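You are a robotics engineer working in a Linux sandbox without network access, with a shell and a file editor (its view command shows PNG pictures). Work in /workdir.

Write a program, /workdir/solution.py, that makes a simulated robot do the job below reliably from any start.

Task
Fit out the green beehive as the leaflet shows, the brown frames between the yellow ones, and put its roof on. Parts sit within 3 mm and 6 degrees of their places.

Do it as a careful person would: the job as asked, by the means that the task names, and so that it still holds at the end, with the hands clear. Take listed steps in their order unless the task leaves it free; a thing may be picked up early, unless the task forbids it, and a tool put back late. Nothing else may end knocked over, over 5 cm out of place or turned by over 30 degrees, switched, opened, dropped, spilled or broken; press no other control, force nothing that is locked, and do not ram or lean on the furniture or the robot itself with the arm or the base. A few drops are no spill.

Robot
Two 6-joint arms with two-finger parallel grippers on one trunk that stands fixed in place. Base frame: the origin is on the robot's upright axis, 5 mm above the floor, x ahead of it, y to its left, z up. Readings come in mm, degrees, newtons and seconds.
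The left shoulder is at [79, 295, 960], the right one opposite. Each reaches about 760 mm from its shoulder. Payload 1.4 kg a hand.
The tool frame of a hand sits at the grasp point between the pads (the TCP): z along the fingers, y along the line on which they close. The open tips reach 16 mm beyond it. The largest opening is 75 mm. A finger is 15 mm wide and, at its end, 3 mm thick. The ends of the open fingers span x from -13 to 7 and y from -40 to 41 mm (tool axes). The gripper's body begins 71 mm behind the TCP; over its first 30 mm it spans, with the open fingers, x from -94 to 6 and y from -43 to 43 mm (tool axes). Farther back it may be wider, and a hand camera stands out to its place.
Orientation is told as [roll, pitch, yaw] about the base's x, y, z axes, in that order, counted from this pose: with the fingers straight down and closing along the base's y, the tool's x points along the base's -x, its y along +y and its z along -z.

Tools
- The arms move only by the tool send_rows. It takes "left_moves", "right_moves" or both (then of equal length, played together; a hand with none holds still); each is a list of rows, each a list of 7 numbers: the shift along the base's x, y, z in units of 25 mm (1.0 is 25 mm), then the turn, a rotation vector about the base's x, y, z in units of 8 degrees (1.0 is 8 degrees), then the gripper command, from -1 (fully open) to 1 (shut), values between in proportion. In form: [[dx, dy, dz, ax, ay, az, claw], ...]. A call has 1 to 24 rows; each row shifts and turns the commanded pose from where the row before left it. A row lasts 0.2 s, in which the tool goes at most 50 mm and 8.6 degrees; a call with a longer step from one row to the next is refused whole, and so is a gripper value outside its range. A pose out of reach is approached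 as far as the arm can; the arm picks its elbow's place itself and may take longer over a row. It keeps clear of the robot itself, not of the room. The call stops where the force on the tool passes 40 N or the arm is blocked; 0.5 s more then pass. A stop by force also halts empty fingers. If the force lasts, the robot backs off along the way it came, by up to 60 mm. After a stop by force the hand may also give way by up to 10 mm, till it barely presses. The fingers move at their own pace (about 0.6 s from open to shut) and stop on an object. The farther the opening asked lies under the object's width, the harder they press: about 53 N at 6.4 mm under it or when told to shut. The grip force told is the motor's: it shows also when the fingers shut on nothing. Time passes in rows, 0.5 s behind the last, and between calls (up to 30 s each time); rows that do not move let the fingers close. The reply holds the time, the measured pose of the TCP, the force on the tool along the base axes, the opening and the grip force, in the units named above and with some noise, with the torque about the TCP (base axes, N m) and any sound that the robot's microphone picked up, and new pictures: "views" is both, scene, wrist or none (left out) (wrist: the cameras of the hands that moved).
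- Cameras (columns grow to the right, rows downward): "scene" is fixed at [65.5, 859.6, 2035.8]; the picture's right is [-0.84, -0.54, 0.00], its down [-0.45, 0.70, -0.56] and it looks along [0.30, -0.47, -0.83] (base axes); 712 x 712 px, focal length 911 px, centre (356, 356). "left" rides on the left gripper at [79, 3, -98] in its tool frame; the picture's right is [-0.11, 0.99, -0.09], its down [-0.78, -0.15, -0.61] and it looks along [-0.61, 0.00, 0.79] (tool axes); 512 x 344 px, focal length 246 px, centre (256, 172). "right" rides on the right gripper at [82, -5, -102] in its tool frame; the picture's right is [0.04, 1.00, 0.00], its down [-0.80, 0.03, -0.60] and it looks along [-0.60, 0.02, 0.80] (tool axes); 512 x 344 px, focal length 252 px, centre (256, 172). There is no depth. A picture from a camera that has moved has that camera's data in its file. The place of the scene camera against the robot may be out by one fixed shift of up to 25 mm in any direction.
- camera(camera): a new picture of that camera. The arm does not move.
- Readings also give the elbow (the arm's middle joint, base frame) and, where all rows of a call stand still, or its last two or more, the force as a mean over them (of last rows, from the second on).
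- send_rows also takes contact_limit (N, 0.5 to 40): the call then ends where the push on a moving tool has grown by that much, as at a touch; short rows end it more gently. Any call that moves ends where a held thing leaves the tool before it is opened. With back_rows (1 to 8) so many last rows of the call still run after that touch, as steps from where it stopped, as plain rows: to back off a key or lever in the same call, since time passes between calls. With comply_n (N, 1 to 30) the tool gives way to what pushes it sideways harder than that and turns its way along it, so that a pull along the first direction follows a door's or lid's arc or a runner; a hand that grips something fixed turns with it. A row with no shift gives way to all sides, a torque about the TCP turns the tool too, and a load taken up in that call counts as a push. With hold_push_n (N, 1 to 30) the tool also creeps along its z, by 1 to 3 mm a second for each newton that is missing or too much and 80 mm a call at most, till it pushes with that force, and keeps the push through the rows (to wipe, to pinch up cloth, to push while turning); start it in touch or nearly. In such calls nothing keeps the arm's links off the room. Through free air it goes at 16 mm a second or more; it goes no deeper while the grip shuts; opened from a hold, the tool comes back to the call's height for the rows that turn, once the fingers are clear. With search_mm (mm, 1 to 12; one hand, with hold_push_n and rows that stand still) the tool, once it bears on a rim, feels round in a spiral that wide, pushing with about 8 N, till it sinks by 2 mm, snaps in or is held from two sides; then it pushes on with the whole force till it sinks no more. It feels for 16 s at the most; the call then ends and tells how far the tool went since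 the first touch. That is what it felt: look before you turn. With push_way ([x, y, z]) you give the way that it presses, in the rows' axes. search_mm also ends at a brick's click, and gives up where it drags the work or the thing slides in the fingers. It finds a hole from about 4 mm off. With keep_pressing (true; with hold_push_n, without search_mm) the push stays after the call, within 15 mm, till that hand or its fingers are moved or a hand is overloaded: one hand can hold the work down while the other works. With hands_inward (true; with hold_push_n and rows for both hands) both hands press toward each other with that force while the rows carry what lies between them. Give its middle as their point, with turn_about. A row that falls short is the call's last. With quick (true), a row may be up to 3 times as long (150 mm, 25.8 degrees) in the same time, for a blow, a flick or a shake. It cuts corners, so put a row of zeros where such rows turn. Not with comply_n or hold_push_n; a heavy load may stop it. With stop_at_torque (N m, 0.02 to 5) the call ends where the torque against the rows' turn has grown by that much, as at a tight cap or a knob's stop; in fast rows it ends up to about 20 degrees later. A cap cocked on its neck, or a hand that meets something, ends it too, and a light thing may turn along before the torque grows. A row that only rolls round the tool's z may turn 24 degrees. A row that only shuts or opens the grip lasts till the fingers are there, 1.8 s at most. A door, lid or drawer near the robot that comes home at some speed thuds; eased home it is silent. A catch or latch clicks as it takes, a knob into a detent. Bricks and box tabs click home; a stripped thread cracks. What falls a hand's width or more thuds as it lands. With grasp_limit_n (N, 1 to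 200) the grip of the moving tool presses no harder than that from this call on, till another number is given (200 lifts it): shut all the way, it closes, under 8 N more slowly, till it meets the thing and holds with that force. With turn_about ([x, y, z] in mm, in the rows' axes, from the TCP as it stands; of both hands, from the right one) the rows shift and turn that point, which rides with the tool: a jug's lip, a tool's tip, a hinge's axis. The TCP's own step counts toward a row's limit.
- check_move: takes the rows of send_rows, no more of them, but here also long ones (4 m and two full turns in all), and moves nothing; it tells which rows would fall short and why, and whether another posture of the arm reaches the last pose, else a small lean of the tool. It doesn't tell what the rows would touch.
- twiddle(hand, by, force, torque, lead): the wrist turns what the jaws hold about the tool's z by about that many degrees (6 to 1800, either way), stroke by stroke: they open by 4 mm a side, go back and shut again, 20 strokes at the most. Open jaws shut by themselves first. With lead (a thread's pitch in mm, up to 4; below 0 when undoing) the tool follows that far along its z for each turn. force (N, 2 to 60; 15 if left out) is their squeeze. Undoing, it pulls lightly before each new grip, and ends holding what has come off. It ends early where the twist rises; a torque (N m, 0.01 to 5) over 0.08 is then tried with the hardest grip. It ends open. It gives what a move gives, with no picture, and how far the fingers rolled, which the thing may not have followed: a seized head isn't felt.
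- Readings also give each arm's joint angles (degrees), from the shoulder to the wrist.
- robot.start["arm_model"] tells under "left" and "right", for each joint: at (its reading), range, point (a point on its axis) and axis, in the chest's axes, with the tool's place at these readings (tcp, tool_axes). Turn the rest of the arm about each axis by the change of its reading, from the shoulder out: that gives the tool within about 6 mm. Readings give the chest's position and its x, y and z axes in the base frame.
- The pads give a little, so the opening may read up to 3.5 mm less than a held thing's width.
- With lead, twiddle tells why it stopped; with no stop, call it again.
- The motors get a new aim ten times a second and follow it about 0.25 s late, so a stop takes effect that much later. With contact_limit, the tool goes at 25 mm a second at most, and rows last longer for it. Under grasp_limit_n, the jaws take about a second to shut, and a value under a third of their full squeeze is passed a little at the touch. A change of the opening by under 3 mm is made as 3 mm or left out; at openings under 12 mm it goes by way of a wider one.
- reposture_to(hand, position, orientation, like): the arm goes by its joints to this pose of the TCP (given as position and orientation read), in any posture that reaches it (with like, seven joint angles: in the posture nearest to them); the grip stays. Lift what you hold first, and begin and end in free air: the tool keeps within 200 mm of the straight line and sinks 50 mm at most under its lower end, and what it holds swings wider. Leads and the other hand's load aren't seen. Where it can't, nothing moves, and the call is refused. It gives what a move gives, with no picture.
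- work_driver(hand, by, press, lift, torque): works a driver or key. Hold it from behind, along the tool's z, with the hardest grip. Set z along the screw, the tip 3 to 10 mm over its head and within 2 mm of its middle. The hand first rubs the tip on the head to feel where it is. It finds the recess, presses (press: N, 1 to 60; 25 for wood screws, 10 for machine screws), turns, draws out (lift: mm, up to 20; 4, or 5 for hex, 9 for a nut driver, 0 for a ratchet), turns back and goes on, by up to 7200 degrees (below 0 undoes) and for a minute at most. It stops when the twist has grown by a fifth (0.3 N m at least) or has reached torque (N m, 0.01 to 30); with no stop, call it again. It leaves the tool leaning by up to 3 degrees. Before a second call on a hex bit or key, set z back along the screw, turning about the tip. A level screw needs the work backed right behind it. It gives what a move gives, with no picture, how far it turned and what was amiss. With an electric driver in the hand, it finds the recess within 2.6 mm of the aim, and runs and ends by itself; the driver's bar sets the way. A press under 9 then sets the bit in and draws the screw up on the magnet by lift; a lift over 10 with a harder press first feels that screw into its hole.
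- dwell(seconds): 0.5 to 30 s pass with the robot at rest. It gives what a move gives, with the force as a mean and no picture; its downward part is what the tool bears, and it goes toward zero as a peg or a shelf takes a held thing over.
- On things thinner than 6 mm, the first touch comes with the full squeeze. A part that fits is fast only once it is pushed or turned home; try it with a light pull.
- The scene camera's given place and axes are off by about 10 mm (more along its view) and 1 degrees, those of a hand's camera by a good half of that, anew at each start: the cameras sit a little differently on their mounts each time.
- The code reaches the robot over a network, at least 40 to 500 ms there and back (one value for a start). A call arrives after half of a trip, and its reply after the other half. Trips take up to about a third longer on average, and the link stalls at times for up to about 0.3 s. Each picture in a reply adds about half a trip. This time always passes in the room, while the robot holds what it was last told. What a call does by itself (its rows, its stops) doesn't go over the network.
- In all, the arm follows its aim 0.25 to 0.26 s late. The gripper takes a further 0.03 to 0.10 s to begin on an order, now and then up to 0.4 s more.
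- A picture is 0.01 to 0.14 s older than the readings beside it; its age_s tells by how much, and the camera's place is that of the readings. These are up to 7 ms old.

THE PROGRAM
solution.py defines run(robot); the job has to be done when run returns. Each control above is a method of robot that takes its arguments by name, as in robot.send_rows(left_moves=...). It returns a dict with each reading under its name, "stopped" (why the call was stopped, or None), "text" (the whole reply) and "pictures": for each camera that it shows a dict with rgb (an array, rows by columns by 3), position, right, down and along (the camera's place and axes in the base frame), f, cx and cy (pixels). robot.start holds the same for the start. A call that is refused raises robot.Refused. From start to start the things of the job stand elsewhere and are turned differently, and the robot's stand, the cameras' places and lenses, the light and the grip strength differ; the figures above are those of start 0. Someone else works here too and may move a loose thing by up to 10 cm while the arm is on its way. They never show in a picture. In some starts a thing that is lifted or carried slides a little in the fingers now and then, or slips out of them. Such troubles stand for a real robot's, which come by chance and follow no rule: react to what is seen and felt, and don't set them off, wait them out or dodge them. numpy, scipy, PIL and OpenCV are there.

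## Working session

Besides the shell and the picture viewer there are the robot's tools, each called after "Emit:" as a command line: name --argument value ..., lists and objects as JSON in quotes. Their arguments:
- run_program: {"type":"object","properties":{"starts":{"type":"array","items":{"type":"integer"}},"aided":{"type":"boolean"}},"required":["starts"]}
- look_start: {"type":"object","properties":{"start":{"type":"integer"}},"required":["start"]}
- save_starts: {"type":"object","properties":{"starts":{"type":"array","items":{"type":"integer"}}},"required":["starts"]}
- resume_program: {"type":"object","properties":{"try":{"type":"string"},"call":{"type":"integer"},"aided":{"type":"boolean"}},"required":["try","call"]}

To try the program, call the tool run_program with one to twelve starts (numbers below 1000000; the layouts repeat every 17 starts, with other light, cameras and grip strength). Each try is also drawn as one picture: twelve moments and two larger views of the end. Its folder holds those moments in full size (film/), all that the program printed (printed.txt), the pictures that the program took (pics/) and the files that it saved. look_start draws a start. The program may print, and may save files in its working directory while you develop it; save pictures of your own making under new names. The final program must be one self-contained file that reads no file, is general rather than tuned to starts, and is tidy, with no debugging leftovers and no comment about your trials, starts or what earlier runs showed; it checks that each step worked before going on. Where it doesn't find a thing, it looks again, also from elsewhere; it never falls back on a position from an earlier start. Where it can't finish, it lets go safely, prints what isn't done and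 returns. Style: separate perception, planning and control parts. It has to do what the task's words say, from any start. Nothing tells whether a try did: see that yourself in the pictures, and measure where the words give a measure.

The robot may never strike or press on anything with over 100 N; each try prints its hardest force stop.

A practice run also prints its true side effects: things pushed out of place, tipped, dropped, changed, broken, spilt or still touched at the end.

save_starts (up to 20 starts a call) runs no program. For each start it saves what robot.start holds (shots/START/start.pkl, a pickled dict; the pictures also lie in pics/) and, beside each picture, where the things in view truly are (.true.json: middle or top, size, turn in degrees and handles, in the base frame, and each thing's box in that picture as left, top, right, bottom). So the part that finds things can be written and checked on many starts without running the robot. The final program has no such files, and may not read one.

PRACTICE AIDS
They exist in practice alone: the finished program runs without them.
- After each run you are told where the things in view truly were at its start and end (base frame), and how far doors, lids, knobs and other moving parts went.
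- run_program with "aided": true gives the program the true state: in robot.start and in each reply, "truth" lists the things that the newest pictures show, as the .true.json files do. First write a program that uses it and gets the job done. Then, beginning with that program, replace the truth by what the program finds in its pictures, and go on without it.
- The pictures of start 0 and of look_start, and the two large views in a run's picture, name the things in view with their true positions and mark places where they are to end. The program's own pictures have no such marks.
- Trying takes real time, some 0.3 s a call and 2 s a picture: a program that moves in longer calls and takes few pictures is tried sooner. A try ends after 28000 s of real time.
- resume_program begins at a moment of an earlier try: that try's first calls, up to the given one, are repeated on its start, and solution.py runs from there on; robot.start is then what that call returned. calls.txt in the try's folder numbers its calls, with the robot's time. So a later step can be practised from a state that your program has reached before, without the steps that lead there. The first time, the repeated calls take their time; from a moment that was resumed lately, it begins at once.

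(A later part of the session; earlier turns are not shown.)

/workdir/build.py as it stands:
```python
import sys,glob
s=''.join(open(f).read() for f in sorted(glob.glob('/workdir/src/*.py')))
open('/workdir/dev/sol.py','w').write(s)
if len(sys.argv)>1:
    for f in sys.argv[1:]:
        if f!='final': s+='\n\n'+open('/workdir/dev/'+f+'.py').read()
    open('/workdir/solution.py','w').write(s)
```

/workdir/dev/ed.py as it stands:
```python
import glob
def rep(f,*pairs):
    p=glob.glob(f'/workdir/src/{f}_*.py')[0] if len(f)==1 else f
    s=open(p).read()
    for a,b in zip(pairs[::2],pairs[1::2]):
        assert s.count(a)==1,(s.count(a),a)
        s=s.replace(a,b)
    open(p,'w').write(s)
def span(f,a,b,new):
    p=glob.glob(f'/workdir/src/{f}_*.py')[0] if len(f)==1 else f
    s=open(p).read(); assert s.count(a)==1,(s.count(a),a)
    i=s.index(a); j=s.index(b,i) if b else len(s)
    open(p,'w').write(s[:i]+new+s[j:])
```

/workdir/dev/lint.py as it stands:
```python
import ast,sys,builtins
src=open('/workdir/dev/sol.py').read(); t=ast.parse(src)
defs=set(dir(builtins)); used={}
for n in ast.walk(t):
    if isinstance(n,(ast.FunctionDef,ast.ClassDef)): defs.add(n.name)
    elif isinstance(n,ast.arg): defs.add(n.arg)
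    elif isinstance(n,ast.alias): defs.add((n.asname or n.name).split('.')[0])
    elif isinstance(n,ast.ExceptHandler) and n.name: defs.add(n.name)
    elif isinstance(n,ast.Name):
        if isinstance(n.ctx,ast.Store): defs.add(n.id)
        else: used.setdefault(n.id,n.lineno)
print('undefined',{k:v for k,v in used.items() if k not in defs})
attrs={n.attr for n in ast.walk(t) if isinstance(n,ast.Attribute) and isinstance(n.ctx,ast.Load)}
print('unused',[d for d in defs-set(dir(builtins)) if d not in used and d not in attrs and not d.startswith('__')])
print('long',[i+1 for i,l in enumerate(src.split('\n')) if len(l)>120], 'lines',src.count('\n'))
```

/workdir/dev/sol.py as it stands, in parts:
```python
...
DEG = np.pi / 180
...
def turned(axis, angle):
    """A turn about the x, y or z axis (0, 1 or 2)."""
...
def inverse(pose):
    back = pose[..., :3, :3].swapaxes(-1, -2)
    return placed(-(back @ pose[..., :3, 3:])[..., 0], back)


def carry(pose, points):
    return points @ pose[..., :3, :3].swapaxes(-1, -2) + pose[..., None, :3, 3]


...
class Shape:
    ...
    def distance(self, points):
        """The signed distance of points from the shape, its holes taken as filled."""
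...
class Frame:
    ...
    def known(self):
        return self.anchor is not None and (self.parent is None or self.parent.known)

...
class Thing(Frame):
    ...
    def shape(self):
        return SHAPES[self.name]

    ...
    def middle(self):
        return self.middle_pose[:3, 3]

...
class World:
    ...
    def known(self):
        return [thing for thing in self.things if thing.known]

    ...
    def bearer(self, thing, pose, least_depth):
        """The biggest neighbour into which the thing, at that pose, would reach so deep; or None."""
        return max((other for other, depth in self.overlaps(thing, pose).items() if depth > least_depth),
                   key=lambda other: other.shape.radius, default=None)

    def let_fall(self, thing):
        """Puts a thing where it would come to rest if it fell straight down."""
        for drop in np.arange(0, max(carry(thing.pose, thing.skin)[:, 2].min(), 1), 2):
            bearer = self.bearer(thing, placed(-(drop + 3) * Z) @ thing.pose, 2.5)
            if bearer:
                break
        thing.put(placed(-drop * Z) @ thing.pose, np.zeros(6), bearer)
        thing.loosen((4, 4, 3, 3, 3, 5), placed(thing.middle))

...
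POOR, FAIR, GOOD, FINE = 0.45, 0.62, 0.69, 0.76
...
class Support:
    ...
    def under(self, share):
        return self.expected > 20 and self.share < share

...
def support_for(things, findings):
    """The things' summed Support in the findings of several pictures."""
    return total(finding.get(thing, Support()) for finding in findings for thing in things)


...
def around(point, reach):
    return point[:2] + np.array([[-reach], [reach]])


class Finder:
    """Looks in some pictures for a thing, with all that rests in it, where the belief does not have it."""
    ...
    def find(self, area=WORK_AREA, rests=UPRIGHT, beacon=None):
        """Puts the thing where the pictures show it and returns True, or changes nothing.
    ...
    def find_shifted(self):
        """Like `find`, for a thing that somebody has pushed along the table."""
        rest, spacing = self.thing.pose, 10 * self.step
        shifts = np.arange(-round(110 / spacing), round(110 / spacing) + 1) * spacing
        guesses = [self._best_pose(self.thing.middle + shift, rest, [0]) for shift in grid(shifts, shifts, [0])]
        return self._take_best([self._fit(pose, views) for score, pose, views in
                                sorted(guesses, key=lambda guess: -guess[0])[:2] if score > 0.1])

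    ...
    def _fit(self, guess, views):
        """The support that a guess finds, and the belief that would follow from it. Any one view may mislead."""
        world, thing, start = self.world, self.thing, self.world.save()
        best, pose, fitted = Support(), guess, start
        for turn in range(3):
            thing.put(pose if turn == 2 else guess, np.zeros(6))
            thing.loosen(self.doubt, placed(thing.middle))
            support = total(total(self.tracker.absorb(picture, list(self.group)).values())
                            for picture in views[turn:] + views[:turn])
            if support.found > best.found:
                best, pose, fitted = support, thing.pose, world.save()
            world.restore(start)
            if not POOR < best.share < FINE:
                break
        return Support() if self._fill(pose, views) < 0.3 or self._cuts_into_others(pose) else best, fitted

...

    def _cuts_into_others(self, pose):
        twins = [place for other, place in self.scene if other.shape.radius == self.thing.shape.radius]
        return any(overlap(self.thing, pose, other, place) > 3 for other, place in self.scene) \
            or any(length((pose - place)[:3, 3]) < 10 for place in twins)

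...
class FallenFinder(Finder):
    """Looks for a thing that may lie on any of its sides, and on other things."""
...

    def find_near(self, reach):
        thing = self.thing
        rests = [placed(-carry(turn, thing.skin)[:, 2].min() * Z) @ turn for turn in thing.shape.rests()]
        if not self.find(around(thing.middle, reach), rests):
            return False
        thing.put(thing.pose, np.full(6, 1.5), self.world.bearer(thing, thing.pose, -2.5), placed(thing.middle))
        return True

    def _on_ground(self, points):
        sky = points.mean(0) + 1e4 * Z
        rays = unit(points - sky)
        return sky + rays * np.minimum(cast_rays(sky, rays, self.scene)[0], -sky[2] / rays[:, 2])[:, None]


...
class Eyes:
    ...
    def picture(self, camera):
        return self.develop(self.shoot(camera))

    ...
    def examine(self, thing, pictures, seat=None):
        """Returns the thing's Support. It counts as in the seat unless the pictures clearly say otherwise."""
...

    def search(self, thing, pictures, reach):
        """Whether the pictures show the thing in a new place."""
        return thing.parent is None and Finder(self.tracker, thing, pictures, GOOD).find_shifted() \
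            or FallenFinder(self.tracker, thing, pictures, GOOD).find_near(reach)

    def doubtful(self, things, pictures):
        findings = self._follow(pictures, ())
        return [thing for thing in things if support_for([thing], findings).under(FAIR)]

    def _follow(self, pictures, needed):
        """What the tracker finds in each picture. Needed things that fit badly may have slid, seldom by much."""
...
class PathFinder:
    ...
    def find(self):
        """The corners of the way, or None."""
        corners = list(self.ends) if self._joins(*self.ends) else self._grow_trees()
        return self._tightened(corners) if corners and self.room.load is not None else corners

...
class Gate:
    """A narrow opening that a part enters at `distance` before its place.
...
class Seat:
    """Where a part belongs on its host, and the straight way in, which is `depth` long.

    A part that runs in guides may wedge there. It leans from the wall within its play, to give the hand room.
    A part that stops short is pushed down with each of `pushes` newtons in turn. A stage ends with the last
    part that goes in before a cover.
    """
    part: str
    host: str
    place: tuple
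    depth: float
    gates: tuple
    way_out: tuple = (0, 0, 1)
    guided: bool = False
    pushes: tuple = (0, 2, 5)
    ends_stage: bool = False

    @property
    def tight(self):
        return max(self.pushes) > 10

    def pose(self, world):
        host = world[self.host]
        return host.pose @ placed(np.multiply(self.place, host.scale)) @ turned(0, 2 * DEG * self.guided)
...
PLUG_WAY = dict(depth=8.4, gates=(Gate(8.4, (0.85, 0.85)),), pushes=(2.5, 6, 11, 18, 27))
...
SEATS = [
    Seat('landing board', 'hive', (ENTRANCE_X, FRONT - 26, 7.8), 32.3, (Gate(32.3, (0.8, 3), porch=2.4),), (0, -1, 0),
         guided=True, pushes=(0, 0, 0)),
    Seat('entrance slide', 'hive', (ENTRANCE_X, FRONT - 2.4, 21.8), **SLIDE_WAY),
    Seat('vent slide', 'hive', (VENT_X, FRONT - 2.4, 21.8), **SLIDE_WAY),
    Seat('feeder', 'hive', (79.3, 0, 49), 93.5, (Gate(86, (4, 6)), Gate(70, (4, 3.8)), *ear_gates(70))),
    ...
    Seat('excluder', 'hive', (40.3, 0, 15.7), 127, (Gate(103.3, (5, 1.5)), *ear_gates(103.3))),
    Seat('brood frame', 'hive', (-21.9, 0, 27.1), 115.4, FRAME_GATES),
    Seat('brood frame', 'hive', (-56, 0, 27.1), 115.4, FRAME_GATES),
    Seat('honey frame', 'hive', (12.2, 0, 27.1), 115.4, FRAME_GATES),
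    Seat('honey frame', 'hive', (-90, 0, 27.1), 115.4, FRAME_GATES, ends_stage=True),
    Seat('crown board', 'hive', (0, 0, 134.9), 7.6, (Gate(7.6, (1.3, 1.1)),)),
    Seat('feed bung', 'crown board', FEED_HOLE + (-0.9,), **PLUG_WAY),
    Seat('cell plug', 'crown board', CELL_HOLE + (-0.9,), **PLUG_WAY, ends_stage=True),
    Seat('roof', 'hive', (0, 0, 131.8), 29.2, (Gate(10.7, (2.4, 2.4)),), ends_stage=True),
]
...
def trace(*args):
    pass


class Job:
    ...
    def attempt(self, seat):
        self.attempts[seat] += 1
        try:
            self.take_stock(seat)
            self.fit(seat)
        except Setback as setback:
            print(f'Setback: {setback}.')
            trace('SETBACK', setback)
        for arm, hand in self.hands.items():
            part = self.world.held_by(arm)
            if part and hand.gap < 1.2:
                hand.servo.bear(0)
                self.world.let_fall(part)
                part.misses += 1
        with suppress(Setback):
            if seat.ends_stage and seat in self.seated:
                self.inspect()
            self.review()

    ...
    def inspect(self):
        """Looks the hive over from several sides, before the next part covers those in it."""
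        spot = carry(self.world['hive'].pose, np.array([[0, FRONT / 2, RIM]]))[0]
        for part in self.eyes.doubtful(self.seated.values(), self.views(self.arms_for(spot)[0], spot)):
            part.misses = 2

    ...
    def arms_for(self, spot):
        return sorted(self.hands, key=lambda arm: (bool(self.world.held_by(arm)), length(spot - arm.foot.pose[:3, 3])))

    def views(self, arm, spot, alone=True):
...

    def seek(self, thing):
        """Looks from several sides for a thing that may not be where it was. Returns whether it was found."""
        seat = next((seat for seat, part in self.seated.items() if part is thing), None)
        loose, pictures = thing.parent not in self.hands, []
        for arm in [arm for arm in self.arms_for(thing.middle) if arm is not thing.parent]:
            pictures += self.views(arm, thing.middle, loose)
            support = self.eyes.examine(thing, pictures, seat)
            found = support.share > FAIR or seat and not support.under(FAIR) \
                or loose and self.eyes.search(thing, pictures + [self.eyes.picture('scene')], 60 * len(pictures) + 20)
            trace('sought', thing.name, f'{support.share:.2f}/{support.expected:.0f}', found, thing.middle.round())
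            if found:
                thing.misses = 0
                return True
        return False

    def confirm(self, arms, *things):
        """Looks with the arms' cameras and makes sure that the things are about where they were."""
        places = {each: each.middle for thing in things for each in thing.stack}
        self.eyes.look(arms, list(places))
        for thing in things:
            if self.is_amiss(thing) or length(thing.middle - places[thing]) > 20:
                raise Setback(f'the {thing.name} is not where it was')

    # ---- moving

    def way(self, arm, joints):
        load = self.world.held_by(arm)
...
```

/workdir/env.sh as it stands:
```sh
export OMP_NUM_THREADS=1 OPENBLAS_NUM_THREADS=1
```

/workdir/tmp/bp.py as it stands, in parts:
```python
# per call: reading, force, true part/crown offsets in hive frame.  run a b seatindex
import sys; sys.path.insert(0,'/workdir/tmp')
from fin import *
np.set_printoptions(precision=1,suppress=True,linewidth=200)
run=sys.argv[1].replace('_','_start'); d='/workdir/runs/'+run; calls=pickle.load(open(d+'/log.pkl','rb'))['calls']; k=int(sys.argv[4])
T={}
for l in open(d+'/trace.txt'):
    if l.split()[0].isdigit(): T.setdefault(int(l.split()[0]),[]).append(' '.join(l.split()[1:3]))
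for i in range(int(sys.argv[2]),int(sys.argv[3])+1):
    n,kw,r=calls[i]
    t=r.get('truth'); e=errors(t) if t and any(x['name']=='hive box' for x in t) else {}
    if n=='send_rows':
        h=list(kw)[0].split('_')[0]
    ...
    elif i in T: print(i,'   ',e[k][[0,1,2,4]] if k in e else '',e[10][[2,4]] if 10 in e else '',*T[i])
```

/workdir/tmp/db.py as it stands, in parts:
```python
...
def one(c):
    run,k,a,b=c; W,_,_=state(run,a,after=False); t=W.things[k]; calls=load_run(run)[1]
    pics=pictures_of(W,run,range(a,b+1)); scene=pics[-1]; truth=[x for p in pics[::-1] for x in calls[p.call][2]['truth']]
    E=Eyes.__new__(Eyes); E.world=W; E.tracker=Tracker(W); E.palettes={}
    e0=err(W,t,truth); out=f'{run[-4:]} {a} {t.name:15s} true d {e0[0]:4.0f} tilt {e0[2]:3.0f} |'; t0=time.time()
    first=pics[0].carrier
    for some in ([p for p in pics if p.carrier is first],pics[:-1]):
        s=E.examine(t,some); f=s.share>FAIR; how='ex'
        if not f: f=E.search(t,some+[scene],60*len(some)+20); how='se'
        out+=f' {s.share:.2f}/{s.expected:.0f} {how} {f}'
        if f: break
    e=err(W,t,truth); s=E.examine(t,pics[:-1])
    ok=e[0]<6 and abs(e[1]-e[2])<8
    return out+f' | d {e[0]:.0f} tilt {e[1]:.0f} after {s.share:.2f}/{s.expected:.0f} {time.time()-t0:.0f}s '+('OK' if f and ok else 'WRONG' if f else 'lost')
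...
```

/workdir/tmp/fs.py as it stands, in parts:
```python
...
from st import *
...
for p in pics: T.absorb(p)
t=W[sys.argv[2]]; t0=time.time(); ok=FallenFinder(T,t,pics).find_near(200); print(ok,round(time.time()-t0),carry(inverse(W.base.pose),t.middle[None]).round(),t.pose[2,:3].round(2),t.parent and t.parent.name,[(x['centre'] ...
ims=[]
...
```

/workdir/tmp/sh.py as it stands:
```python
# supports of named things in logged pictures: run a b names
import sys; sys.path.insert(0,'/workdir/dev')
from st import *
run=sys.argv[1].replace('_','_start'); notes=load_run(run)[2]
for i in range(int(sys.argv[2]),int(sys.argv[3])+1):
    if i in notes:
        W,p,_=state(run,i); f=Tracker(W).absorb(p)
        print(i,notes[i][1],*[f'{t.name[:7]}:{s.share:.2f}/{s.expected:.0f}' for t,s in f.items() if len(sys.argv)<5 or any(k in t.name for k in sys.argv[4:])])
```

```bash
cd /workdir; . ./env.sh; cd dev; python - <<'E'
from ed import rep, span
rep('c','''    def let_fall(self, thing):''','''    def could_rest(self, thing, pose):
        """Whether the thing, at that pose, would neither be sunk into the table nor hang in the air."""
        lowest = carry(pose, thing.skin)[:, 2].min()
        return abs(lowest) < 4.5 or lowest > 0 and self.bearer(thing, pose, -3.5) is not None

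    def is_covered(self, thing):
        column = thing.middle + np.outer(np.arange(0, 200, 4), Z)
        return any(other.shape.distance(carry(inverse(other.pose), column) / other.scale).min() < 0
                   for other in self.known() if other is not thing)

    def let_fall(self, thing):''')
rep('d',"or self._cuts_into_others(pose) else best","or self._is_impossible(pose) else best",
"    def _cuts_into_others(self, pose):","    def _is_impossible(self, pose):",
"""        return True

    def _on_ground(self, points):
        sky""","""        return True

    def _is_impossible(self, pose):
        return super()._is_impossible(pose) or not self.world.could_rest(self.thing, pose)

    def _on_ground(self, points):
        sky""",
"""        findings = self._follow(pictures, ())
        return [thing for thing in things if support_for([thing], findings).under(FAIR)]
""","""        \"\"\"Those of the things that fit the pictures badly, or hardly show in them though nothing covers them.\"\"\"
        findings = self._follow(pictures, ())
        supports = {thing: support_for([thing], findings) for thing in things}
        return [thing for thing, support in supports.items()
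                if support.under(FAIR) or support.expected < 25 and not self.world.is_covered(thing)]
""")
span('h',"    def seek(self, thing):","    def confirm(",'''    def seek(self, thing):
        """Looks from several sides for a thing that may not be where it was. Returns whether it was found."""
        seat = next((seat for seat, part in self.seated.items() if part is thing), None)
        held, pictures, place = thing.parent in self.hands, [], thing.middle
        for arm in [arm for arm in self.arms_for(place) if arm is not thing.parent]:
            pictures += self.views(arm, place, alone=not held)
            support = self.eyes.examine(thing, pictures, seat)
            found = not support.under(FAIR) if seat else \\
                support.share > FAIR and (held or self.world.could_rest(thing, thing.pose))
            found = found or not held and self.eyes.search(thing, pictures, 60 * len(pictures) + 20)
            trace('sought', thing.name, f'{support.share:.2f}/{support.expected:.0f}', found, thing.middle.round())
            if found:
                thing.misses = 0
                return True
        return not held and support.share < POOR and self.scour(thing, place, pictures)

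    def scour(self, thing, place, pictures):
        """Looks all round a place for a thing that may have rolled behind something."""
        for spot in place + 170 * turned(2, np.arange(0, 360, 60) * DEG)[:, :3, 0]:
            pictures = pictures + self.views(self.arms_for(spot)[0], spot)
            if self.eyes.search_round(thing, pictures, spot, 150):
                trace('sought', thing.name, 'scoured', True, thing.middle.round())
                return True
        return False

''')
span('d',"    def search(self, thing, pictures, reach):","    def doubtful(",'''    def search(self, thing, pictures, reach):
        """Whether the pictures, and one from the scene camera, show the thing in a new place."""
        pictures = pictures + [self.picture('scene')]
        return thing.parent is None and Finder(self.tracker, thing, pictures, GOOD).find_shifted() \\
            or self.search_round(thing, pictures, thing.middle, reach)

    def search_round(self, thing, pictures, spot, reach):
        return FallenFinder(self.tracker, thing, pictures, GOOD).find_lying(around(spot, reach))

''')
rep('d',"    def find_near(self, reach):","    def find_lying(self, area):","if not self.find(around(thing.middle, reach), rests):","if not self.find(area, rests):")
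rep('h',"""            if seat.ends_stage and seat in self.seated:
                self.inspect()
""","""            if next((each.covers for each in SEATS if each not in self.seated), True):
                self.inspect()
""",'''before the next part covers those in it."""''','''before a part covers those in it and at the end."""''')
rep('e',"""A stage ends with the last
    part that goes in before a cover.
""","""One that `covers`
    hides the parts before it.
""","    ends_stage: bool = False","    covers: bool = False","FRAME_GATES, ends_stage=True)","FRAME_GATES)","(Gate(7.6, (1.3, 1.1)),)),","(Gate(7.6, (1.3, 1.1)),), covers=True),",
"**PLUG_WAY, ends_stage=True)","**PLUG_WAY)","(2.4, 2.4)),), ends_stage=True)","(2.4, 2.4)),), covers=True)")
E
cd ..; python build.py; sed -i 's/f=E.search(t,some+\[scene\],/E.picture=lambda c:scene; f=E.search(t,some,/; s/f=s.share>FAIR;/f=s.share>FAIR and W.could_rest(t,t.pose);/' tmp/db.py; sed -i 's/find_near(200)/find_lying(around(t.middle,200))/' tmp/fs.py; cat /tmp/bash_jobs.1000/0de5ca0d9d6b/stdout
```

```text
(no output)
```

```bash
cd /workdir; . ./env.sh; python dev/lint.py | tail; time python dev/mock.py 3 2>&1 | tail -8 | cut -c1-200; cat /tmp/bash_jobs.1000/0de5ca0d9d6b/stdout
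```

```text
undefined {}
unused ['args', '_']
long [] lines 2995
    hive haul 0.9
    entrance slide hand 13.8
    entrance slide hand 7.0
    vent slide hand 13.8
    vent slide hand 7.1
    honey frame hand 12.6
3 calls 420 pics 321 open 0 117
real	1m58.171s
user	1m22.620s
sys	0m1.602s
```

```bash
cd /workdir; python build.py log tr; cp -r src bak/src_v8; renice 15 -p 13203 13204 | tail -1
```

```text
bash: renice: command not found
```

Emit:
run_program --starts '[78,79,80,81,82,83,84,85,86,87,88,89]' --aided true

```text
start 78: the program ran to its end; ended at 1764 s after 1059 calls; force stops 0; side effects: none; picture: runs/020_start78/film.png
truly, at the start (base frame, mm): hive box middle [526.0, -90.0, 810.0], turned -105.0 degrees; honey frame middle [502.0, -384.0, 811.0], turned 109.0 degrees; brood frame middle [541.0, -493.0, 811.0], turned 109.0 degrees; brood frame middle [528.0, -457.0, 811.0], turned 109.0 degrees; honey frame middle [489.0, -348.0, 811.0], turned 109.0 degrees; queen excluder middle [515.0, -420.0, 806.0], turned 109.0 degrees; syrup feeder middle [605.0, 106.0, 780.0], turned -98.0 degrees; cork float middle [451.0, 123.0, 776.0], turned -97.0 degrees; crown board middle [315.0, -383.0, 750.0], turned -91.0 degrees; cell plug middle [370.0, -234.0, 750.0], turned -63.0 degrees; feed bung middle [309.0, -139.0, 750.0], turned -92.0 degrees; hive roof middle [521.0, 297.0, 769.0], turned -30.0 degrees; entrance slide middle [348.0, 94.0, 773.0], turned -102.0 degrees; vent slide middle [360.0, 150.0, 773.0], turned -102.0 degrees; landing board middle [317.0, -2.0, 748.0], turned -106.0 degrees; slide holder middle [360.0, 120.0, 751.0], turned -102.0 degrees
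truly, at the end (base frame, mm): hive box middle [526.0, -89.0, 810.0], turned -105.0 degrees; hive roof middle [542.0, -94.0, 902.0], turned -105.0 degrees; entrance slide middle [474.0, -22.0, 790.0], turned -105.0 degrees; vent slide middle [445.0, -124.0, 790.0], turned -105.0 degrees; landing board middle [461.0, -18.0, 756.0], turned -106.0 degrees; frame rest middle [515.0, -420.0, 796.0], turned -71.0 degrees; slide holder middle [357.0, 123.0, 751.0], turned -101.0 degrees
calls 1060 cpu 232 rss 824

start 79: the program ran to its end; ended at 1973 s after 1019 calls; force stops 0; side effects: none; picture: runs/020_start79/film.png
truly, at the start (base frame, mm): hive box middle [570.0, -90.0, 816.0], turned -94.0 degrees; honey frame middle [530.0, -384.0, 818.0], turned -123.0 degrees; brood frame middle [552.0, -350.0, 818.0], turned 57.0 degrees; brood frame middle [486.0, -451.0, 818.0], turned 57.0 degrees; honey frame middle [464.0, -485.0, 818.0], turned 57.0 degrees; queen excluder middle [508.0, -418.0, 812.0], turned 57.0 degrees; syrup feeder middle [689.0, 107.0, 785.0], turned -111.0 degrees; cork float middle [367.0, 93.0, 781.0], turned -21.0 degrees; crown board middle [305.0, -343.0, 755.0], turned -106.0 degrees; cell plug middle [356.0, -154.0, 754.0], turned -99.0 degrees; feed bung middle [336.0, -74.0, 754.0], turned -97.0 degrees; hive roof middle [623.0, 298.0, 774.0], turned -27.0 degrees; entrance slide middle [452.0, 174.0, 778.0], turned 146.0 degrees; vent slide middle [500.0, 142.0, 778.0], turned 146.0 degrees; landing board middle [415.0, -5.0, 752.0], turned -98.0 degrees; frame rest middle [508.0, -418.0, 803.0], turned -123.0 degrees
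truly, at the end (base frame, mm): hive box middle [542.0, -101.0, 816.0], turned -93.0 degrees; hive roof middle [558.0, -103.0, 912.0], turned -93.0 degrees; entrance slide middle [474.0, -44.0, 796.0], turned -93.0 degrees; vent slide middle [468.0, -155.0, 796.0], turned -93.0 degrees; landing board middle [459.0, -43.0, 761.0], turned -94.0 degrees; frame rest middle [508.0, -418.0, 803.0], turned -123.0 degrees
The float cannot be made out in its place, nor elsewhere.
calls 1020 cpu 258 rss 449

start 80: the program ran to its end; ended at 1658 s after 1038 calls; force stops 0; side effects: none; picture: runs/020_start80/film.png
truly, at the start (base frame, mm): hive box middle [522.0, 79.0, 816.0], turned -73.0 degrees; honey frame middle [593.0, -148.0, 817.0], turned 111.0 degrees; brood frame middle [607.0, -185.0, 817.0], turned 111.0 degrees; brood frame middle [650.0, -296.0, 817.0], turned -69.0 degrees; honey frame middle [635.0, -259.0, 817.0], turned -69.0 degrees; queen excluder middle [621.0, -222.0, 811.0], turned 111.0 degrees; syrup feeder middle [384.0, 273.0, 785.0], turned 72.0 degrees; cork float middle [535.0, 312.0, 781.0], turned 81.0 degrees; crown board middle [412.0, -230.0, 754.0], turned -77.0 degrees; cell plug middle [306.0, 15.0, 754.0], turned -87.0 degrees; feed bung middle [312.0, -90.0, 754.0], turned -116.0 degrees; hive roof middle [432.0, 514.0, 773.0], turned 17.0 degrees; entrance slide middle [284.0, 216.0, 778.0], turned -79.0 degrees; vent slide middle [273.0, 278.0, 778.0], turned -79.0 degrees; landing board middle [329.0, 104.0, 752.0], turned -85.0 degrees; slide holder middle [284.0, 248.0, 755.0], turned -79.0 degrees
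truly, at the end (base frame, mm): hive box middle [522.0, 79.0, 816.0], turned -73.0 degrees; hive roof middle [538.0, 84.0, 910.0], turned -74.0 degrees; entrance slide middle [440.0, 110.0, 795.0], turned -73.0 degrees; vent slide middle [472.0, 4.0, 795.0], turned -73.0 degrees; landing board middle [427.0, 106.0, 761.0], turned -73.0 degrees; slide holder middle [284.0, 248.0, 755.0], turned -78.0 degrees
Setback: the landing board is not where it was.
Setback: the honey frame is not where it was.
The float cannot be made out in its place, nor elsewhere.
calls 1039 cpu 255 rss 404

start 81: the program ran to its end; ended at 1839 s after 942 calls; force stops 0; side effects: none; picture: runs/020_start81/film.png
truly, at the start (base frame, mm): hive box middle [470.0, 195.0, 805.0], turned -70.0 degrees; honey frame middle [601.0, -32.0, 807.0], turned 134.0 degrees; brood frame middle [575.0, -6.0, 807.0], turned 134.0 degrees; brood frame middle [652.0, -86.0, 807.0], turned 134.0 degrees; honey frame middle [677.0, -113.0, 807.0], turned 134.0 degrees; queen excluder middle [626.0, -59.0, 801.0], turned 134.0 degrees; syrup feeder middle [247.0, 282.0, 776.0], turned 15.0 degrees; cork float middle [350.0, 340.0, 773.0], turned -80.0 degrees; crown board middle [436.0, -172.0, 748.0], turned -65.0 degrees; cell plug middle [294.0, 18.0, 748.0], turned -68.0 degrees; feed bung middle [407.0, -17.0, 748.0], turned -95.0 degrees; hive roof middle [318.0, 467.0, 766.0], turned 15.0 degrees; entrance slide middle [448.0, 374.0, 771.0], turned -166.0 degrees; vent slide middle [506.0, 388.0, 771.0], turned -166.0 degrees; landing board middle [324.0, 97.0, 746.0], turned -91.0 degrees; frame rest middle [626.0, -59.0, 792.0], turned -46.0 degrees
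truly, at the end (base frame, mm): hive box middle [468.0, 194.0, 805.0], turned -70.0 degrees; hive roof middle [484.0, 199.0, 893.0], turned -70.0 degrees; entrance slide middle [390.0, 218.0, 786.0], turned -70.0 degrees; vent slide middle [425.0, 122.0, 786.0], turned -70.0 degrees; landing board middle [378.0, 214.0, 754.0], turned -69.0 degrees; slide holder middle [480.0, 376.0, 750.0], turned -164.0 degrees
The float cannot be made out in its place, nor elsewhere.
calls 943 cpu 252 rss 619

start 82: the program ran to its end; ended at 1605 s after 943 calls; force stops 0; side effects: none; picture: runs/020_start82/film.png
truly, at the start (base frame, mm): hive box middle [539.0, -72.0, 812.0], turned -85.0 degrees; honey frame middle [499.0, -342.0, 814.0], turned 79.0 degrees; brood frame middle [492.0, -379.0, 814.0], turned 79.0 degrees; brood frame middle [471.0, -489.0, 814.0], turned -101.0 degrees; honey frame middle [478.0, -452.0, 814.0], turned -101.0 degrees; queen excluder middle [485.0, -415.0, 808.0], turned 79.0 degrees; syrup feeder middle [617.0, 106.0, 783.0], turned -87.0 degrees; cork float middle [501.0, 201.0, 779.0], turned -122.0 degrees; crown board middle [294.0, -402.0, 755.0], turned -100.0 degrees; cell plug middle [280.0, -176.0, 754.0], turned -85.0 degrees; feed bung middle [327.0, -124.0, 754.0], turned -118.0 degrees; hive roof middle [634.0, 286.0, 772.0], turned -28.0 degrees; entrance slide middle [368.0, 93.0, 777.0], turned -102.0 degrees; vent slide middle [381.0, 154.0, 777.0], turned -102.0 degrees; landing board middle [337.0, -37.0, 753.0], turned -100.0 degrees; frame rest middle [485.0, -415.0, 799.0], turned -101.0 degrees
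truly, at the end (base frame, mm): hive box middle [505.0, -74.0, 812.0], turned -86.0 degrees; hive roof middle [521.0, -73.0, 901.0], turned -86.0 degrees; entrance slide middle [436.0, -31.0, 793.0], turned -86.0 degrees; landing board middle [423.0, -31.0, 761.0], turned -86.0 degrees; frame rest middle [485.0, -415.0, 799.0], turned -101.0 degrees
Setback: the right arm was stopped: out of reach.
The float cannot be made out in its place, nor elsewhere.
calls 944 cpu 254 rss 605

start 83: the program ran to its end; ended at 1786 s after 1074 calls; force stops 0; side effects: none; picture: runs/020_start83/film.png
truly, at the start (base frame, mm): hive box middle [521.0, -52.0, 797.0], turned -143.0 degrees; honey frame middle [472.0, -329.0, 798.0], turned 80.0 degrees; brood frame middle [454.0, -434.0, 798.0], turned 80.0 degrees; brood frame middle [478.0, -294.0, 798.0], turned 80.0 degrees; honey frame middle [460.0, -399.0, 798.0], turned 80.0 degrees; queen excluder middle [466.0, -364.0, 793.0], turned 80.0 degrees; syrup feeder middle [694.0, 21.0, 769.0], turned -141.0 degrees; cork float middle [593.0, 129.0, 766.0], turned -105.0 degrees; crown board middle [269.0, -345.0, 742.0], turned -152.0 degrees; cell plug middle [304.0, -177.0, 742.0], turned -106.0 degrees; feed bung middle [335.0, -70.0, 742.0], turned -133.0 degrees; hive roof middle [719.0, 221.0, 759.0], turned -34.0 degrees; entrance slide middle [477.0, 186.0, 764.0], turned -125.0 degrees; vent slide middle [442.0, 135.0, 764.0], turned -125.0 degrees; landing board middle [378.0, 20.0, 741.0], turned -124.0 degrees; slide holder middle [464.0, 158.0, 745.0], turned -125.0 degrees
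truly, at the end (base frame, mm): hive box middle [585.0, 24.0, 797.0], turned -145.0 degrees; hive roof middle [593.0, 10.0, 881.0], turned -145.0 degrees; entrance slide middle [586.0, 101.0, 778.0], turned -145.0 degrees; vent slide middle [507.0, 44.0, 778.0], turned -145.0 degrees; landing board middle [580.0, 111.0, 748.0], turned -145.0 degrees
Setback: the crown board is not where it was.
The float cannot be made out in its place, nor elsewhere.
Setback: the hive has been moved.
calls 1075 cpu 306 rss 320

start 84: the program ran to its end; ended at 1481 s after 999 calls; force stops 0; side effects: none; picture: runs/020_start84/film.png
truly, at the start (base frame, mm): hive box middle [523.0, 147.0, 817.0], turned -63.0 degrees; honey frame middle [696.0, -106.0, 818.0], turned 83.0 degrees; brood frame middle [708.0, 0.0, 818.0], turned 83.0 degrees; brood frame middle [704.0, -35.0, 818.0], turned 83.0 degrees; honey frame middle [692.0, -141.0, 818.0], turned 83.0 degrees; queen excluder middle [700.0, -70.0, 813.0], turned 83.0 degrees; syrup feeder middle [529.0, 362.0, 789.0], turned -87.0 degrees; cork float middle [370.0, 393.0, 785.0], turned -89.0 degrees; crown board middle [488.0, -131.0, 762.0], turned -65.0 degrees; cell plug middle [369.0, 50.0, 762.0], turned -85.0 degrees; feed bung middle [389.0, -2.0, 762.0], turned -32.0 degrees; hive roof middle [413.0, 567.0, 779.0], turned 18.0 degrees; entrance slide middle [318.0, 237.0, 784.0], turned -84.0 degrees; vent slide middle [312.0, 295.0, 784.0], turned -84.0 degrees; landing board middle [365.0, 127.0, 760.0], turned -64.0 degrees; slide holder middle [320.0, 267.0, 763.0], turned -84.0 degrees
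truly, at the end (base frame, mm): hive box middle [523.0, 145.0, 817.0], turned -64.0 degrees; hive roof middle [538.0, 152.0, 902.0], turned -65.0 degrees; entrance slide middle [446.0, 160.0, 798.0], turned -64.0 degrees; vent slide middle [489.0, 72.0, 798.0], turned -64.0 degrees; landing board middle [435.0, 155.0, 768.0], turned -63.0 degrees; slide holder middle [321.0, 267.0, 763.0], turned -84.0 degrees
calls 1000 cpu 215 rss 396

start 85: the program ran to its end; ended at 1852 s after 1080 calls; force stops 0; side effects: none; picture: runs/020_start85/film.png
truly, at the start (base frame, mm): hive box middle [517.0, 131.0, 809.0], turned -81.0 degrees; honey frame middle [744.0, -174.0, 810.0], turned -49.0 degrees; brood frame middle [667.0, -84.0, 810.0], turned 131.0 degrees; brood frame middle [693.0, -114.0, 810.0], turned -49.0 degrees; honey frame middle [770.0, -204.0, 810.0], turned -49.0 degrees; queen excluder middle [719.0, -144.0, 805.0], turned 131.0 degrees; syrup feeder middle [315.0, 261.0, 778.0], turned -166.0 degrees; cork float middle [387.0, 362.0, 774.0], turned -70.0 degrees; crown board middle [502.0, -210.0, 748.0], turned -85.0 degrees; cell plug middle [358.0, 66.0, 748.0], turned -65.0 degrees; feed bung middle [371.0, 12.0, 748.0], turned -106.0 degrees; hive roof middle [384.0, 508.0, 767.0], turned 0.0 degrees; entrance slide middle [567.0, 350.0, 772.0], turned -8.0 degrees; vent slide middle [511.0, 360.0, 772.0], turned 152.0 degrees; landing board middle [340.0, 141.0, 746.0], turned -91.0 degrees; slide holder middle [538.0, 360.0, 750.0], turned -8.0 degrees
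truly, at the end (base frame, mm): hive box middle [564.0, 168.0, 809.0], turned -78.0 degrees; hive roof middle [580.0, 172.0, 903.0], turned -77.0 degrees; entrance slide middle [485.0, 204.0, 788.0], turned -78.0 degrees; vent slide middle [508.0, 98.0, 788.0], turned -78.0 degrees; landing board middle [472.0, 201.0, 755.0], turned -78.0 degrees; slide holder middle [538.0, 359.0, 750.0], turned -7.0 degrees
Setback: the hive has been moved.
calls 1081 cpu 233 rss 375

start 86: the program ran to its end; ended at 1635 s after 1023 calls; force stops 0; side effects: none; picture: runs/020_start86/film.png
truly, at the start (base frame, mm): hive box middle [589.0, -38.0, 813.0], turned -102.0 degrees; honey frame middle [535.0, -336.0, 814.0], turned 108.0 degrees; brood frame middle [499.0, -223.0, 814.0], turned -73.0 degrees; brood frame middle [511.0, -261.0, 814.0], turned 108.0 degrees; honey frame middle [547.0, -373.0, 814.0], turned 108.0 degrees; queen excluder middle [523.0, -298.0, 808.0], turned 108.0 degrees; syrup feeder middle [612.0, 168.0, 782.0], turned -88.0 degrees; cork float middle [459.0, 168.0, 778.0], turned -104.0 degrees; crown board middle [325.0, -347.0, 752.0], turned -107.0 degrees; cell plug middle [418.0, -129.0, 752.0], turned -93.0 degrees; feed bung middle [351.0, -11.0, 752.0], turned -99.0 degrees; hive roof middle [575.0, 321.0, 771.0], turned -5.0 degrees; entrance slide middle [344.0, 95.0, 775.0], turned -99.0 degrees; vent slide middle [353.0, 157.0, 775.0], turned -99.0 degrees; landing board middle [419.0, 33.0, 750.0], turned -128.0 degrees; slide holder middle [354.0, 125.0, 752.0], turned -99.0 degrees
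truly, at the end (base frame, mm): hive box middle [590.0, -37.0, 813.0], turned -102.0 degrees; hive roof middle [606.0, -41.0, 906.0], turned 78.0 degrees; entrance slide middle [532.0, 27.0, 792.0], turned -102.0 degrees; vent slide middle [510.0, -79.0, 792.0], turned -102.0 degrees; landing board middle [518.0, 31.0, 758.0], turned -102.0 degrees; frame rest middle [523.0, -298.0, 799.0], turned -72.0 degrees; slide holder middle [356.0, 125.0, 752.0], turned -97.0 degrees
The float cannot be made out in its place, nor elsewhere.
calls 1024 cpu 290 rss 735

start 87: the program ran to its end; ended at 1477 s after 959 calls; force stops 0; side effects: none; picture: runs/020_start87/film.png
truly, at the start (base frame, mm): hive box middle [528.0, -132.0, 810.0], turned -101.0 degrees; honey frame middle [475.0, -373.0, 812.0], turned 80.0 degrees; brood frame middle [483.0, -332.0, 812.0], turned 80.0 degrees; brood frame middle [454.0, -494.0, 812.0], turned 80.0 degrees; honey frame middle [461.0, -453.0, 812.0], turned 80.0 degrees; queen excluder middle [468.0, -413.0, 806.0], turned 80.0 degrees; syrup feeder middle [384.0, 155.0, 779.0], turned 156.0 degrees; cork float middle [473.0, 120.0, 774.0], turned -98.0 degrees; crown board middle [291.0, -411.0, 747.0], turned -95.0 degrees; cell plug middle [326.0, -230.0, 747.0], turned -131.0 degrees; feed bung middle [366.0, -142.0, 747.0], turned -109.0 degrees; hive roof middle [627.0, 247.0, 767.0], turned -14.0 degrees; entrance slide middle [659.0, 52.0, 771.0], turned -36.0 degrees; vent slide middle [606.0, 90.0, 771.0], turned -36.0 degrees; landing board middle [331.0, -25.0, 745.0], turned -101.0 degrees; frame rest middle [468.0, -413.0, 796.0], turned -100.0 degrees
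truly, at the end (base frame, mm): hive box middle [528.0, -132.0, 810.0], turned -100.0 degrees; hive roof middle [545.0, -135.0, 908.0], turned 80.0 degrees; entrance slide middle [466.0, -66.0, 789.0], turned -100.0 degrees; vent slide middle [446.0, -177.0, 789.0], turned -100.0 degrees; landing board middle [452.0, -63.0, 754.0], turned -101.0 degrees; frame rest middle [468.0, -413.0, 796.0], turned -100.0 degrees
calls 960 cpu 207 rss 937

start 88: the program ran to its end; ended at 1808 s after 1064 calls; force stops 0; side effects: none; picture: runs/020_start88/film.png
truly, at the start (base frame, mm): hive box middle [561.0, 63.0, 803.0], turned -90.0 degrees; honey frame middle [558.0, -193.0, 805.0], turned 81.0 degrees; brood frame middle [552.0, -231.0, 805.0], turned 81.0 degrees; brood frame middle [534.0, -346.0, 805.0], turned -99.0 degrees; honey frame middle [540.0, -307.0, 805.0], turned -99.0 degrees; queen excluder middle [546.0, -269.0, 799.0], turned 81.0 degrees; syrup feeder middle [419.0, 238.0, 773.0], turned 137.0 degrees; cork float middle [304.0, 218.0, 769.0], turned -167.0 degrees; crown board middle [371.0, -301.0, 744.0], turned -87.0 degrees; cell plug middle [321.0, -5.0, 743.0], turned -85.0 degrees; feed bung middle [383.0, 23.0, 743.0], turned -98.0 degrees; hive roof middle [431.0, 420.0, 762.0], turned 5.0 degrees; entrance slide middle [525.0, 301.0, 767.0], turned -20.0 degrees; vent slide middle [590.0, 304.0, 767.0], turned -179.0 degrees; landing board middle [314.0, 86.0, 742.0], turned -98.0 degrees; frame rest middle [546.0, -269.0, 790.0], turned -99.0 degrees
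truly, at the end (base frame, mm): hive box middle [530.0, 68.0, 803.0], turned -75.0 degrees; hive roof middle [544.0, 72.0, 895.0], turned -75.0 degrees; entrance slide middle [450.0, 99.0, 783.0], turned -75.0 degrees; vent slide middle [479.0, -4.0, 783.0], turned -75.0 degrees; landing board middle [437.0, 95.0, 750.0], turned -75.0 degrees
The float cannot be made out in its place, nor elsewhere.
Setback: the rack has been moved.
calls 1065 cpu 286 rss 749

start 89: the program ran to its end; ended at 1589 s after 1054 calls; force stops 0; side effects: none; picture: runs/020_start89/film.png
truly, at the start (base frame, mm): hive box middle [547.0, -77.0, 807.0], turned -69.0 degrees; honey frame middle [466.0, -385.0, 809.0], turned -117.0 degrees; brood frame middle [519.0, -281.0, 809.0], turned -117.0 degrees; brood frame middle [501.0, -316.0, 809.0], turned -117.0 degrees; honey frame middle [449.0, -419.0, 809.0], turned -117.0 degrees; queen excluder middle [484.0, -350.0, 803.0], turned 63.0 degrees; syrup feeder middle [603.0, 197.0, 777.0], turned -119.0 degrees; cork float middle [465.0, 191.0, 773.0], turned -83.0 degrees; crown board middle [302.0, -307.0, 748.0], turned -98.0 degrees; cell plug middle [386.0, -9.0, 747.0], turned -115.0 degrees; feed bung middle [307.0, -59.0, 747.0], turned -85.0 degrees; hive roof middle [568.0, 373.0, 766.0], turned -9.0 degrees; entrance slide middle [345.0, 189.0, 771.0], turned -106.0 degrees; vent slide middle [361.0, 243.0, 771.0], turned -106.0 degrees; landing board middle [412.0, 94.0, 746.0], turned -111.0 degrees; frame rest middle [484.0, -350.0, 794.0], turned -117.0 degrees
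truly, at the end (base frame, mm): hive box middle [548.0, -77.0, 807.0], turned -69.0 degrees; hive roof middle [562.0, -70.0, 899.0], turned -69.0 degrees; entrance slide middle [466.0, -54.0, 787.0], turned -69.0 degrees; landing board middle [452.0, -59.0, 754.0], turned -69.0 degrees; frame rest middle [484.0, -350.0, 794.0], turned -117.0 degrees; slide holder middle [357.0, 217.0, 749.0], turned -108.0 degrees
The float cannot be made out in its place, nor elsewhere.
calls 1055 cpu 325 rss 1284
```

```bash
cd /workdir; . ./env.sh; python tmp/fin.py '020_*'; cat /tmp/bash_jobs.1000/0de5ca0d9d6b/stdout; python tmp/rl.py '020_??' | sed 's/relax.*before//' | cut -c1-200
```

```text
020_start78 418:{'float4': [0, -3, -1, 0, 0]} 1059:{'float4': [1, -3, -1, 0, 0]} worst (np.float64(3.1), 'float')
020_start79 1019:{} worst (np.float64(2.0), 'landing board')
020_start80 1038:{} worst (np.float64(2.4), 'float')
020_start81 942:{} worst (np.float64(1.8), 'feed bung')
020_start82 943:{} worst (np.float64(1.9), 'feed bung')
020_start83 1074:{} worst (np.float64(2.2), 'entrance slide')
020_start84 420:{'float4': [-1, -3, 0, 0, 0]} 999:{'float4': [-1, -3, 0, 0, 0]} worst (np.float64(2.9), 'float')
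020_start85 1080:{} worst (np.float64(2.5), 'float')
020_start86 1023:{} worst (np.float64(2.3), 'entrance slide')
020_start87 959:{} worst (np.float64(2.2), 'vent slide')
020_start88 1064:{} worst (np.float64(2.1), 'entrance slide')
020_start89 1054:{} worst (np.float64(2.4), 'landing board')
020 78 bung  [ 0.3 -0.4  1.4  3. ] [-0.2  0. ] after [ 0.3 -0.4  0.4  0. ] 
020 78 plug  [ 0.9 -0.3  1.5  2. ] [-0.2  0. ] after [ 0.9 -0.3  1.5  2. ] 
020 79 bung  [-0.1 -0.3  2.3  3. ] [0.7 0. ] after [-0.1 -0.3  1.3  0. ] 
020 79 plug  [-0.8  0.9  1.4  2. ] [0.7 0. ] after [-0.8  0.9  1.4  0. ] 
020 80 bung  [-0.4 -1.2  1.3  2. ] [-0.4  0. ] after [ 0.9 -0.5  0.3  0. ] 
020 80 plug  [-1.1  0.4  0.4  1. ] [-0.4  0. ] after [-1.1  0.4  0.4  1. ] 
020 81 bung  [-0.4 -1.3  2.7  6. ] [0.2 0. ] after [-1.3 -1.   0.7  0. ] 
020 81 plug  [-0.9 -0.8  0.8  1. ] [0.2 0. ] after [-0.9 -0.8  0.8  0. ] 
020 82 bung  [ 0.8 -0.5  1.1  1. ] [0.5 0. ] after [0.8 0.5 1.1 0. ] 
020 82 plug  [0.8 0.  1.2 3. ] [0.5 0. ] after [0.8 0.  1.2 3. ] 
020 83 bung  [0.6 0.3 1.8 5. ] [0.3 0. ] after [ 0.6  0.3 -0.2  0. ] 
020 83 plug  [0.6 0.3 0.8 1. ] [0.3 0. ] after [ 0.  -0.5 -0.2  0. ] 
020 84 bung  [-0.2  1.   1.5  2. ] [-0.  0.] after [-0.2  1.   1.5  2. ] 
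020 84 plug  [-1.   1.   0.5  1. ] [-0.  0.] after [-1.   1.   0.5  0. ] 
020 85 bung  [-0.3  0.3  2.9  7. ] [0.2 0. ] after [-0.3  0.3  1.9  3. ] 
020 85 plug  [0.6 1.7 1.  1. ] [0.2 0. ] after [0.6 1.7 1.  1. ] 
020 86 bung  [-1.  -0.9  0.9  1. ] [0.2 0. ] after [-1.  -0.9 -0.1  0. ] 
020 86 plug  [ 0.6 -1.3  1.   3. ] [0.2 0. ] after [ 0.6 -1.3 -0.   0. ] 
020 87 bung  [ 0.6 -1.   1.8  1. ] [1.1 0. ] after [ 0.6 -1.   1.8  1. ] 
020 87 plug  [0.3 0.5 1.9 1. ] [1.1 0. ] after [0.3 0.5 0.9 0. ] 
020 88 bung  [ 0.1 -0.4  1.1  2. ] [0.4 0. ] after [ 0.1 -0.4  1.1  2. ] 
020 88 plug  [ 0.2 -1.2  1.2  2. ] [0.4 0. ] after [ 0.2 -1.2  1.2  0. ] 
020 89 bung  [0.8 0.2 1.4 1. ] [0.8 0. ] after [0.8 0.2 1.4 1. ] 
020 89 plug  [0.1 0.1 1.5 1. ] [0.8 0. ] after [0.1 0.1 1.5 0. ] 
```

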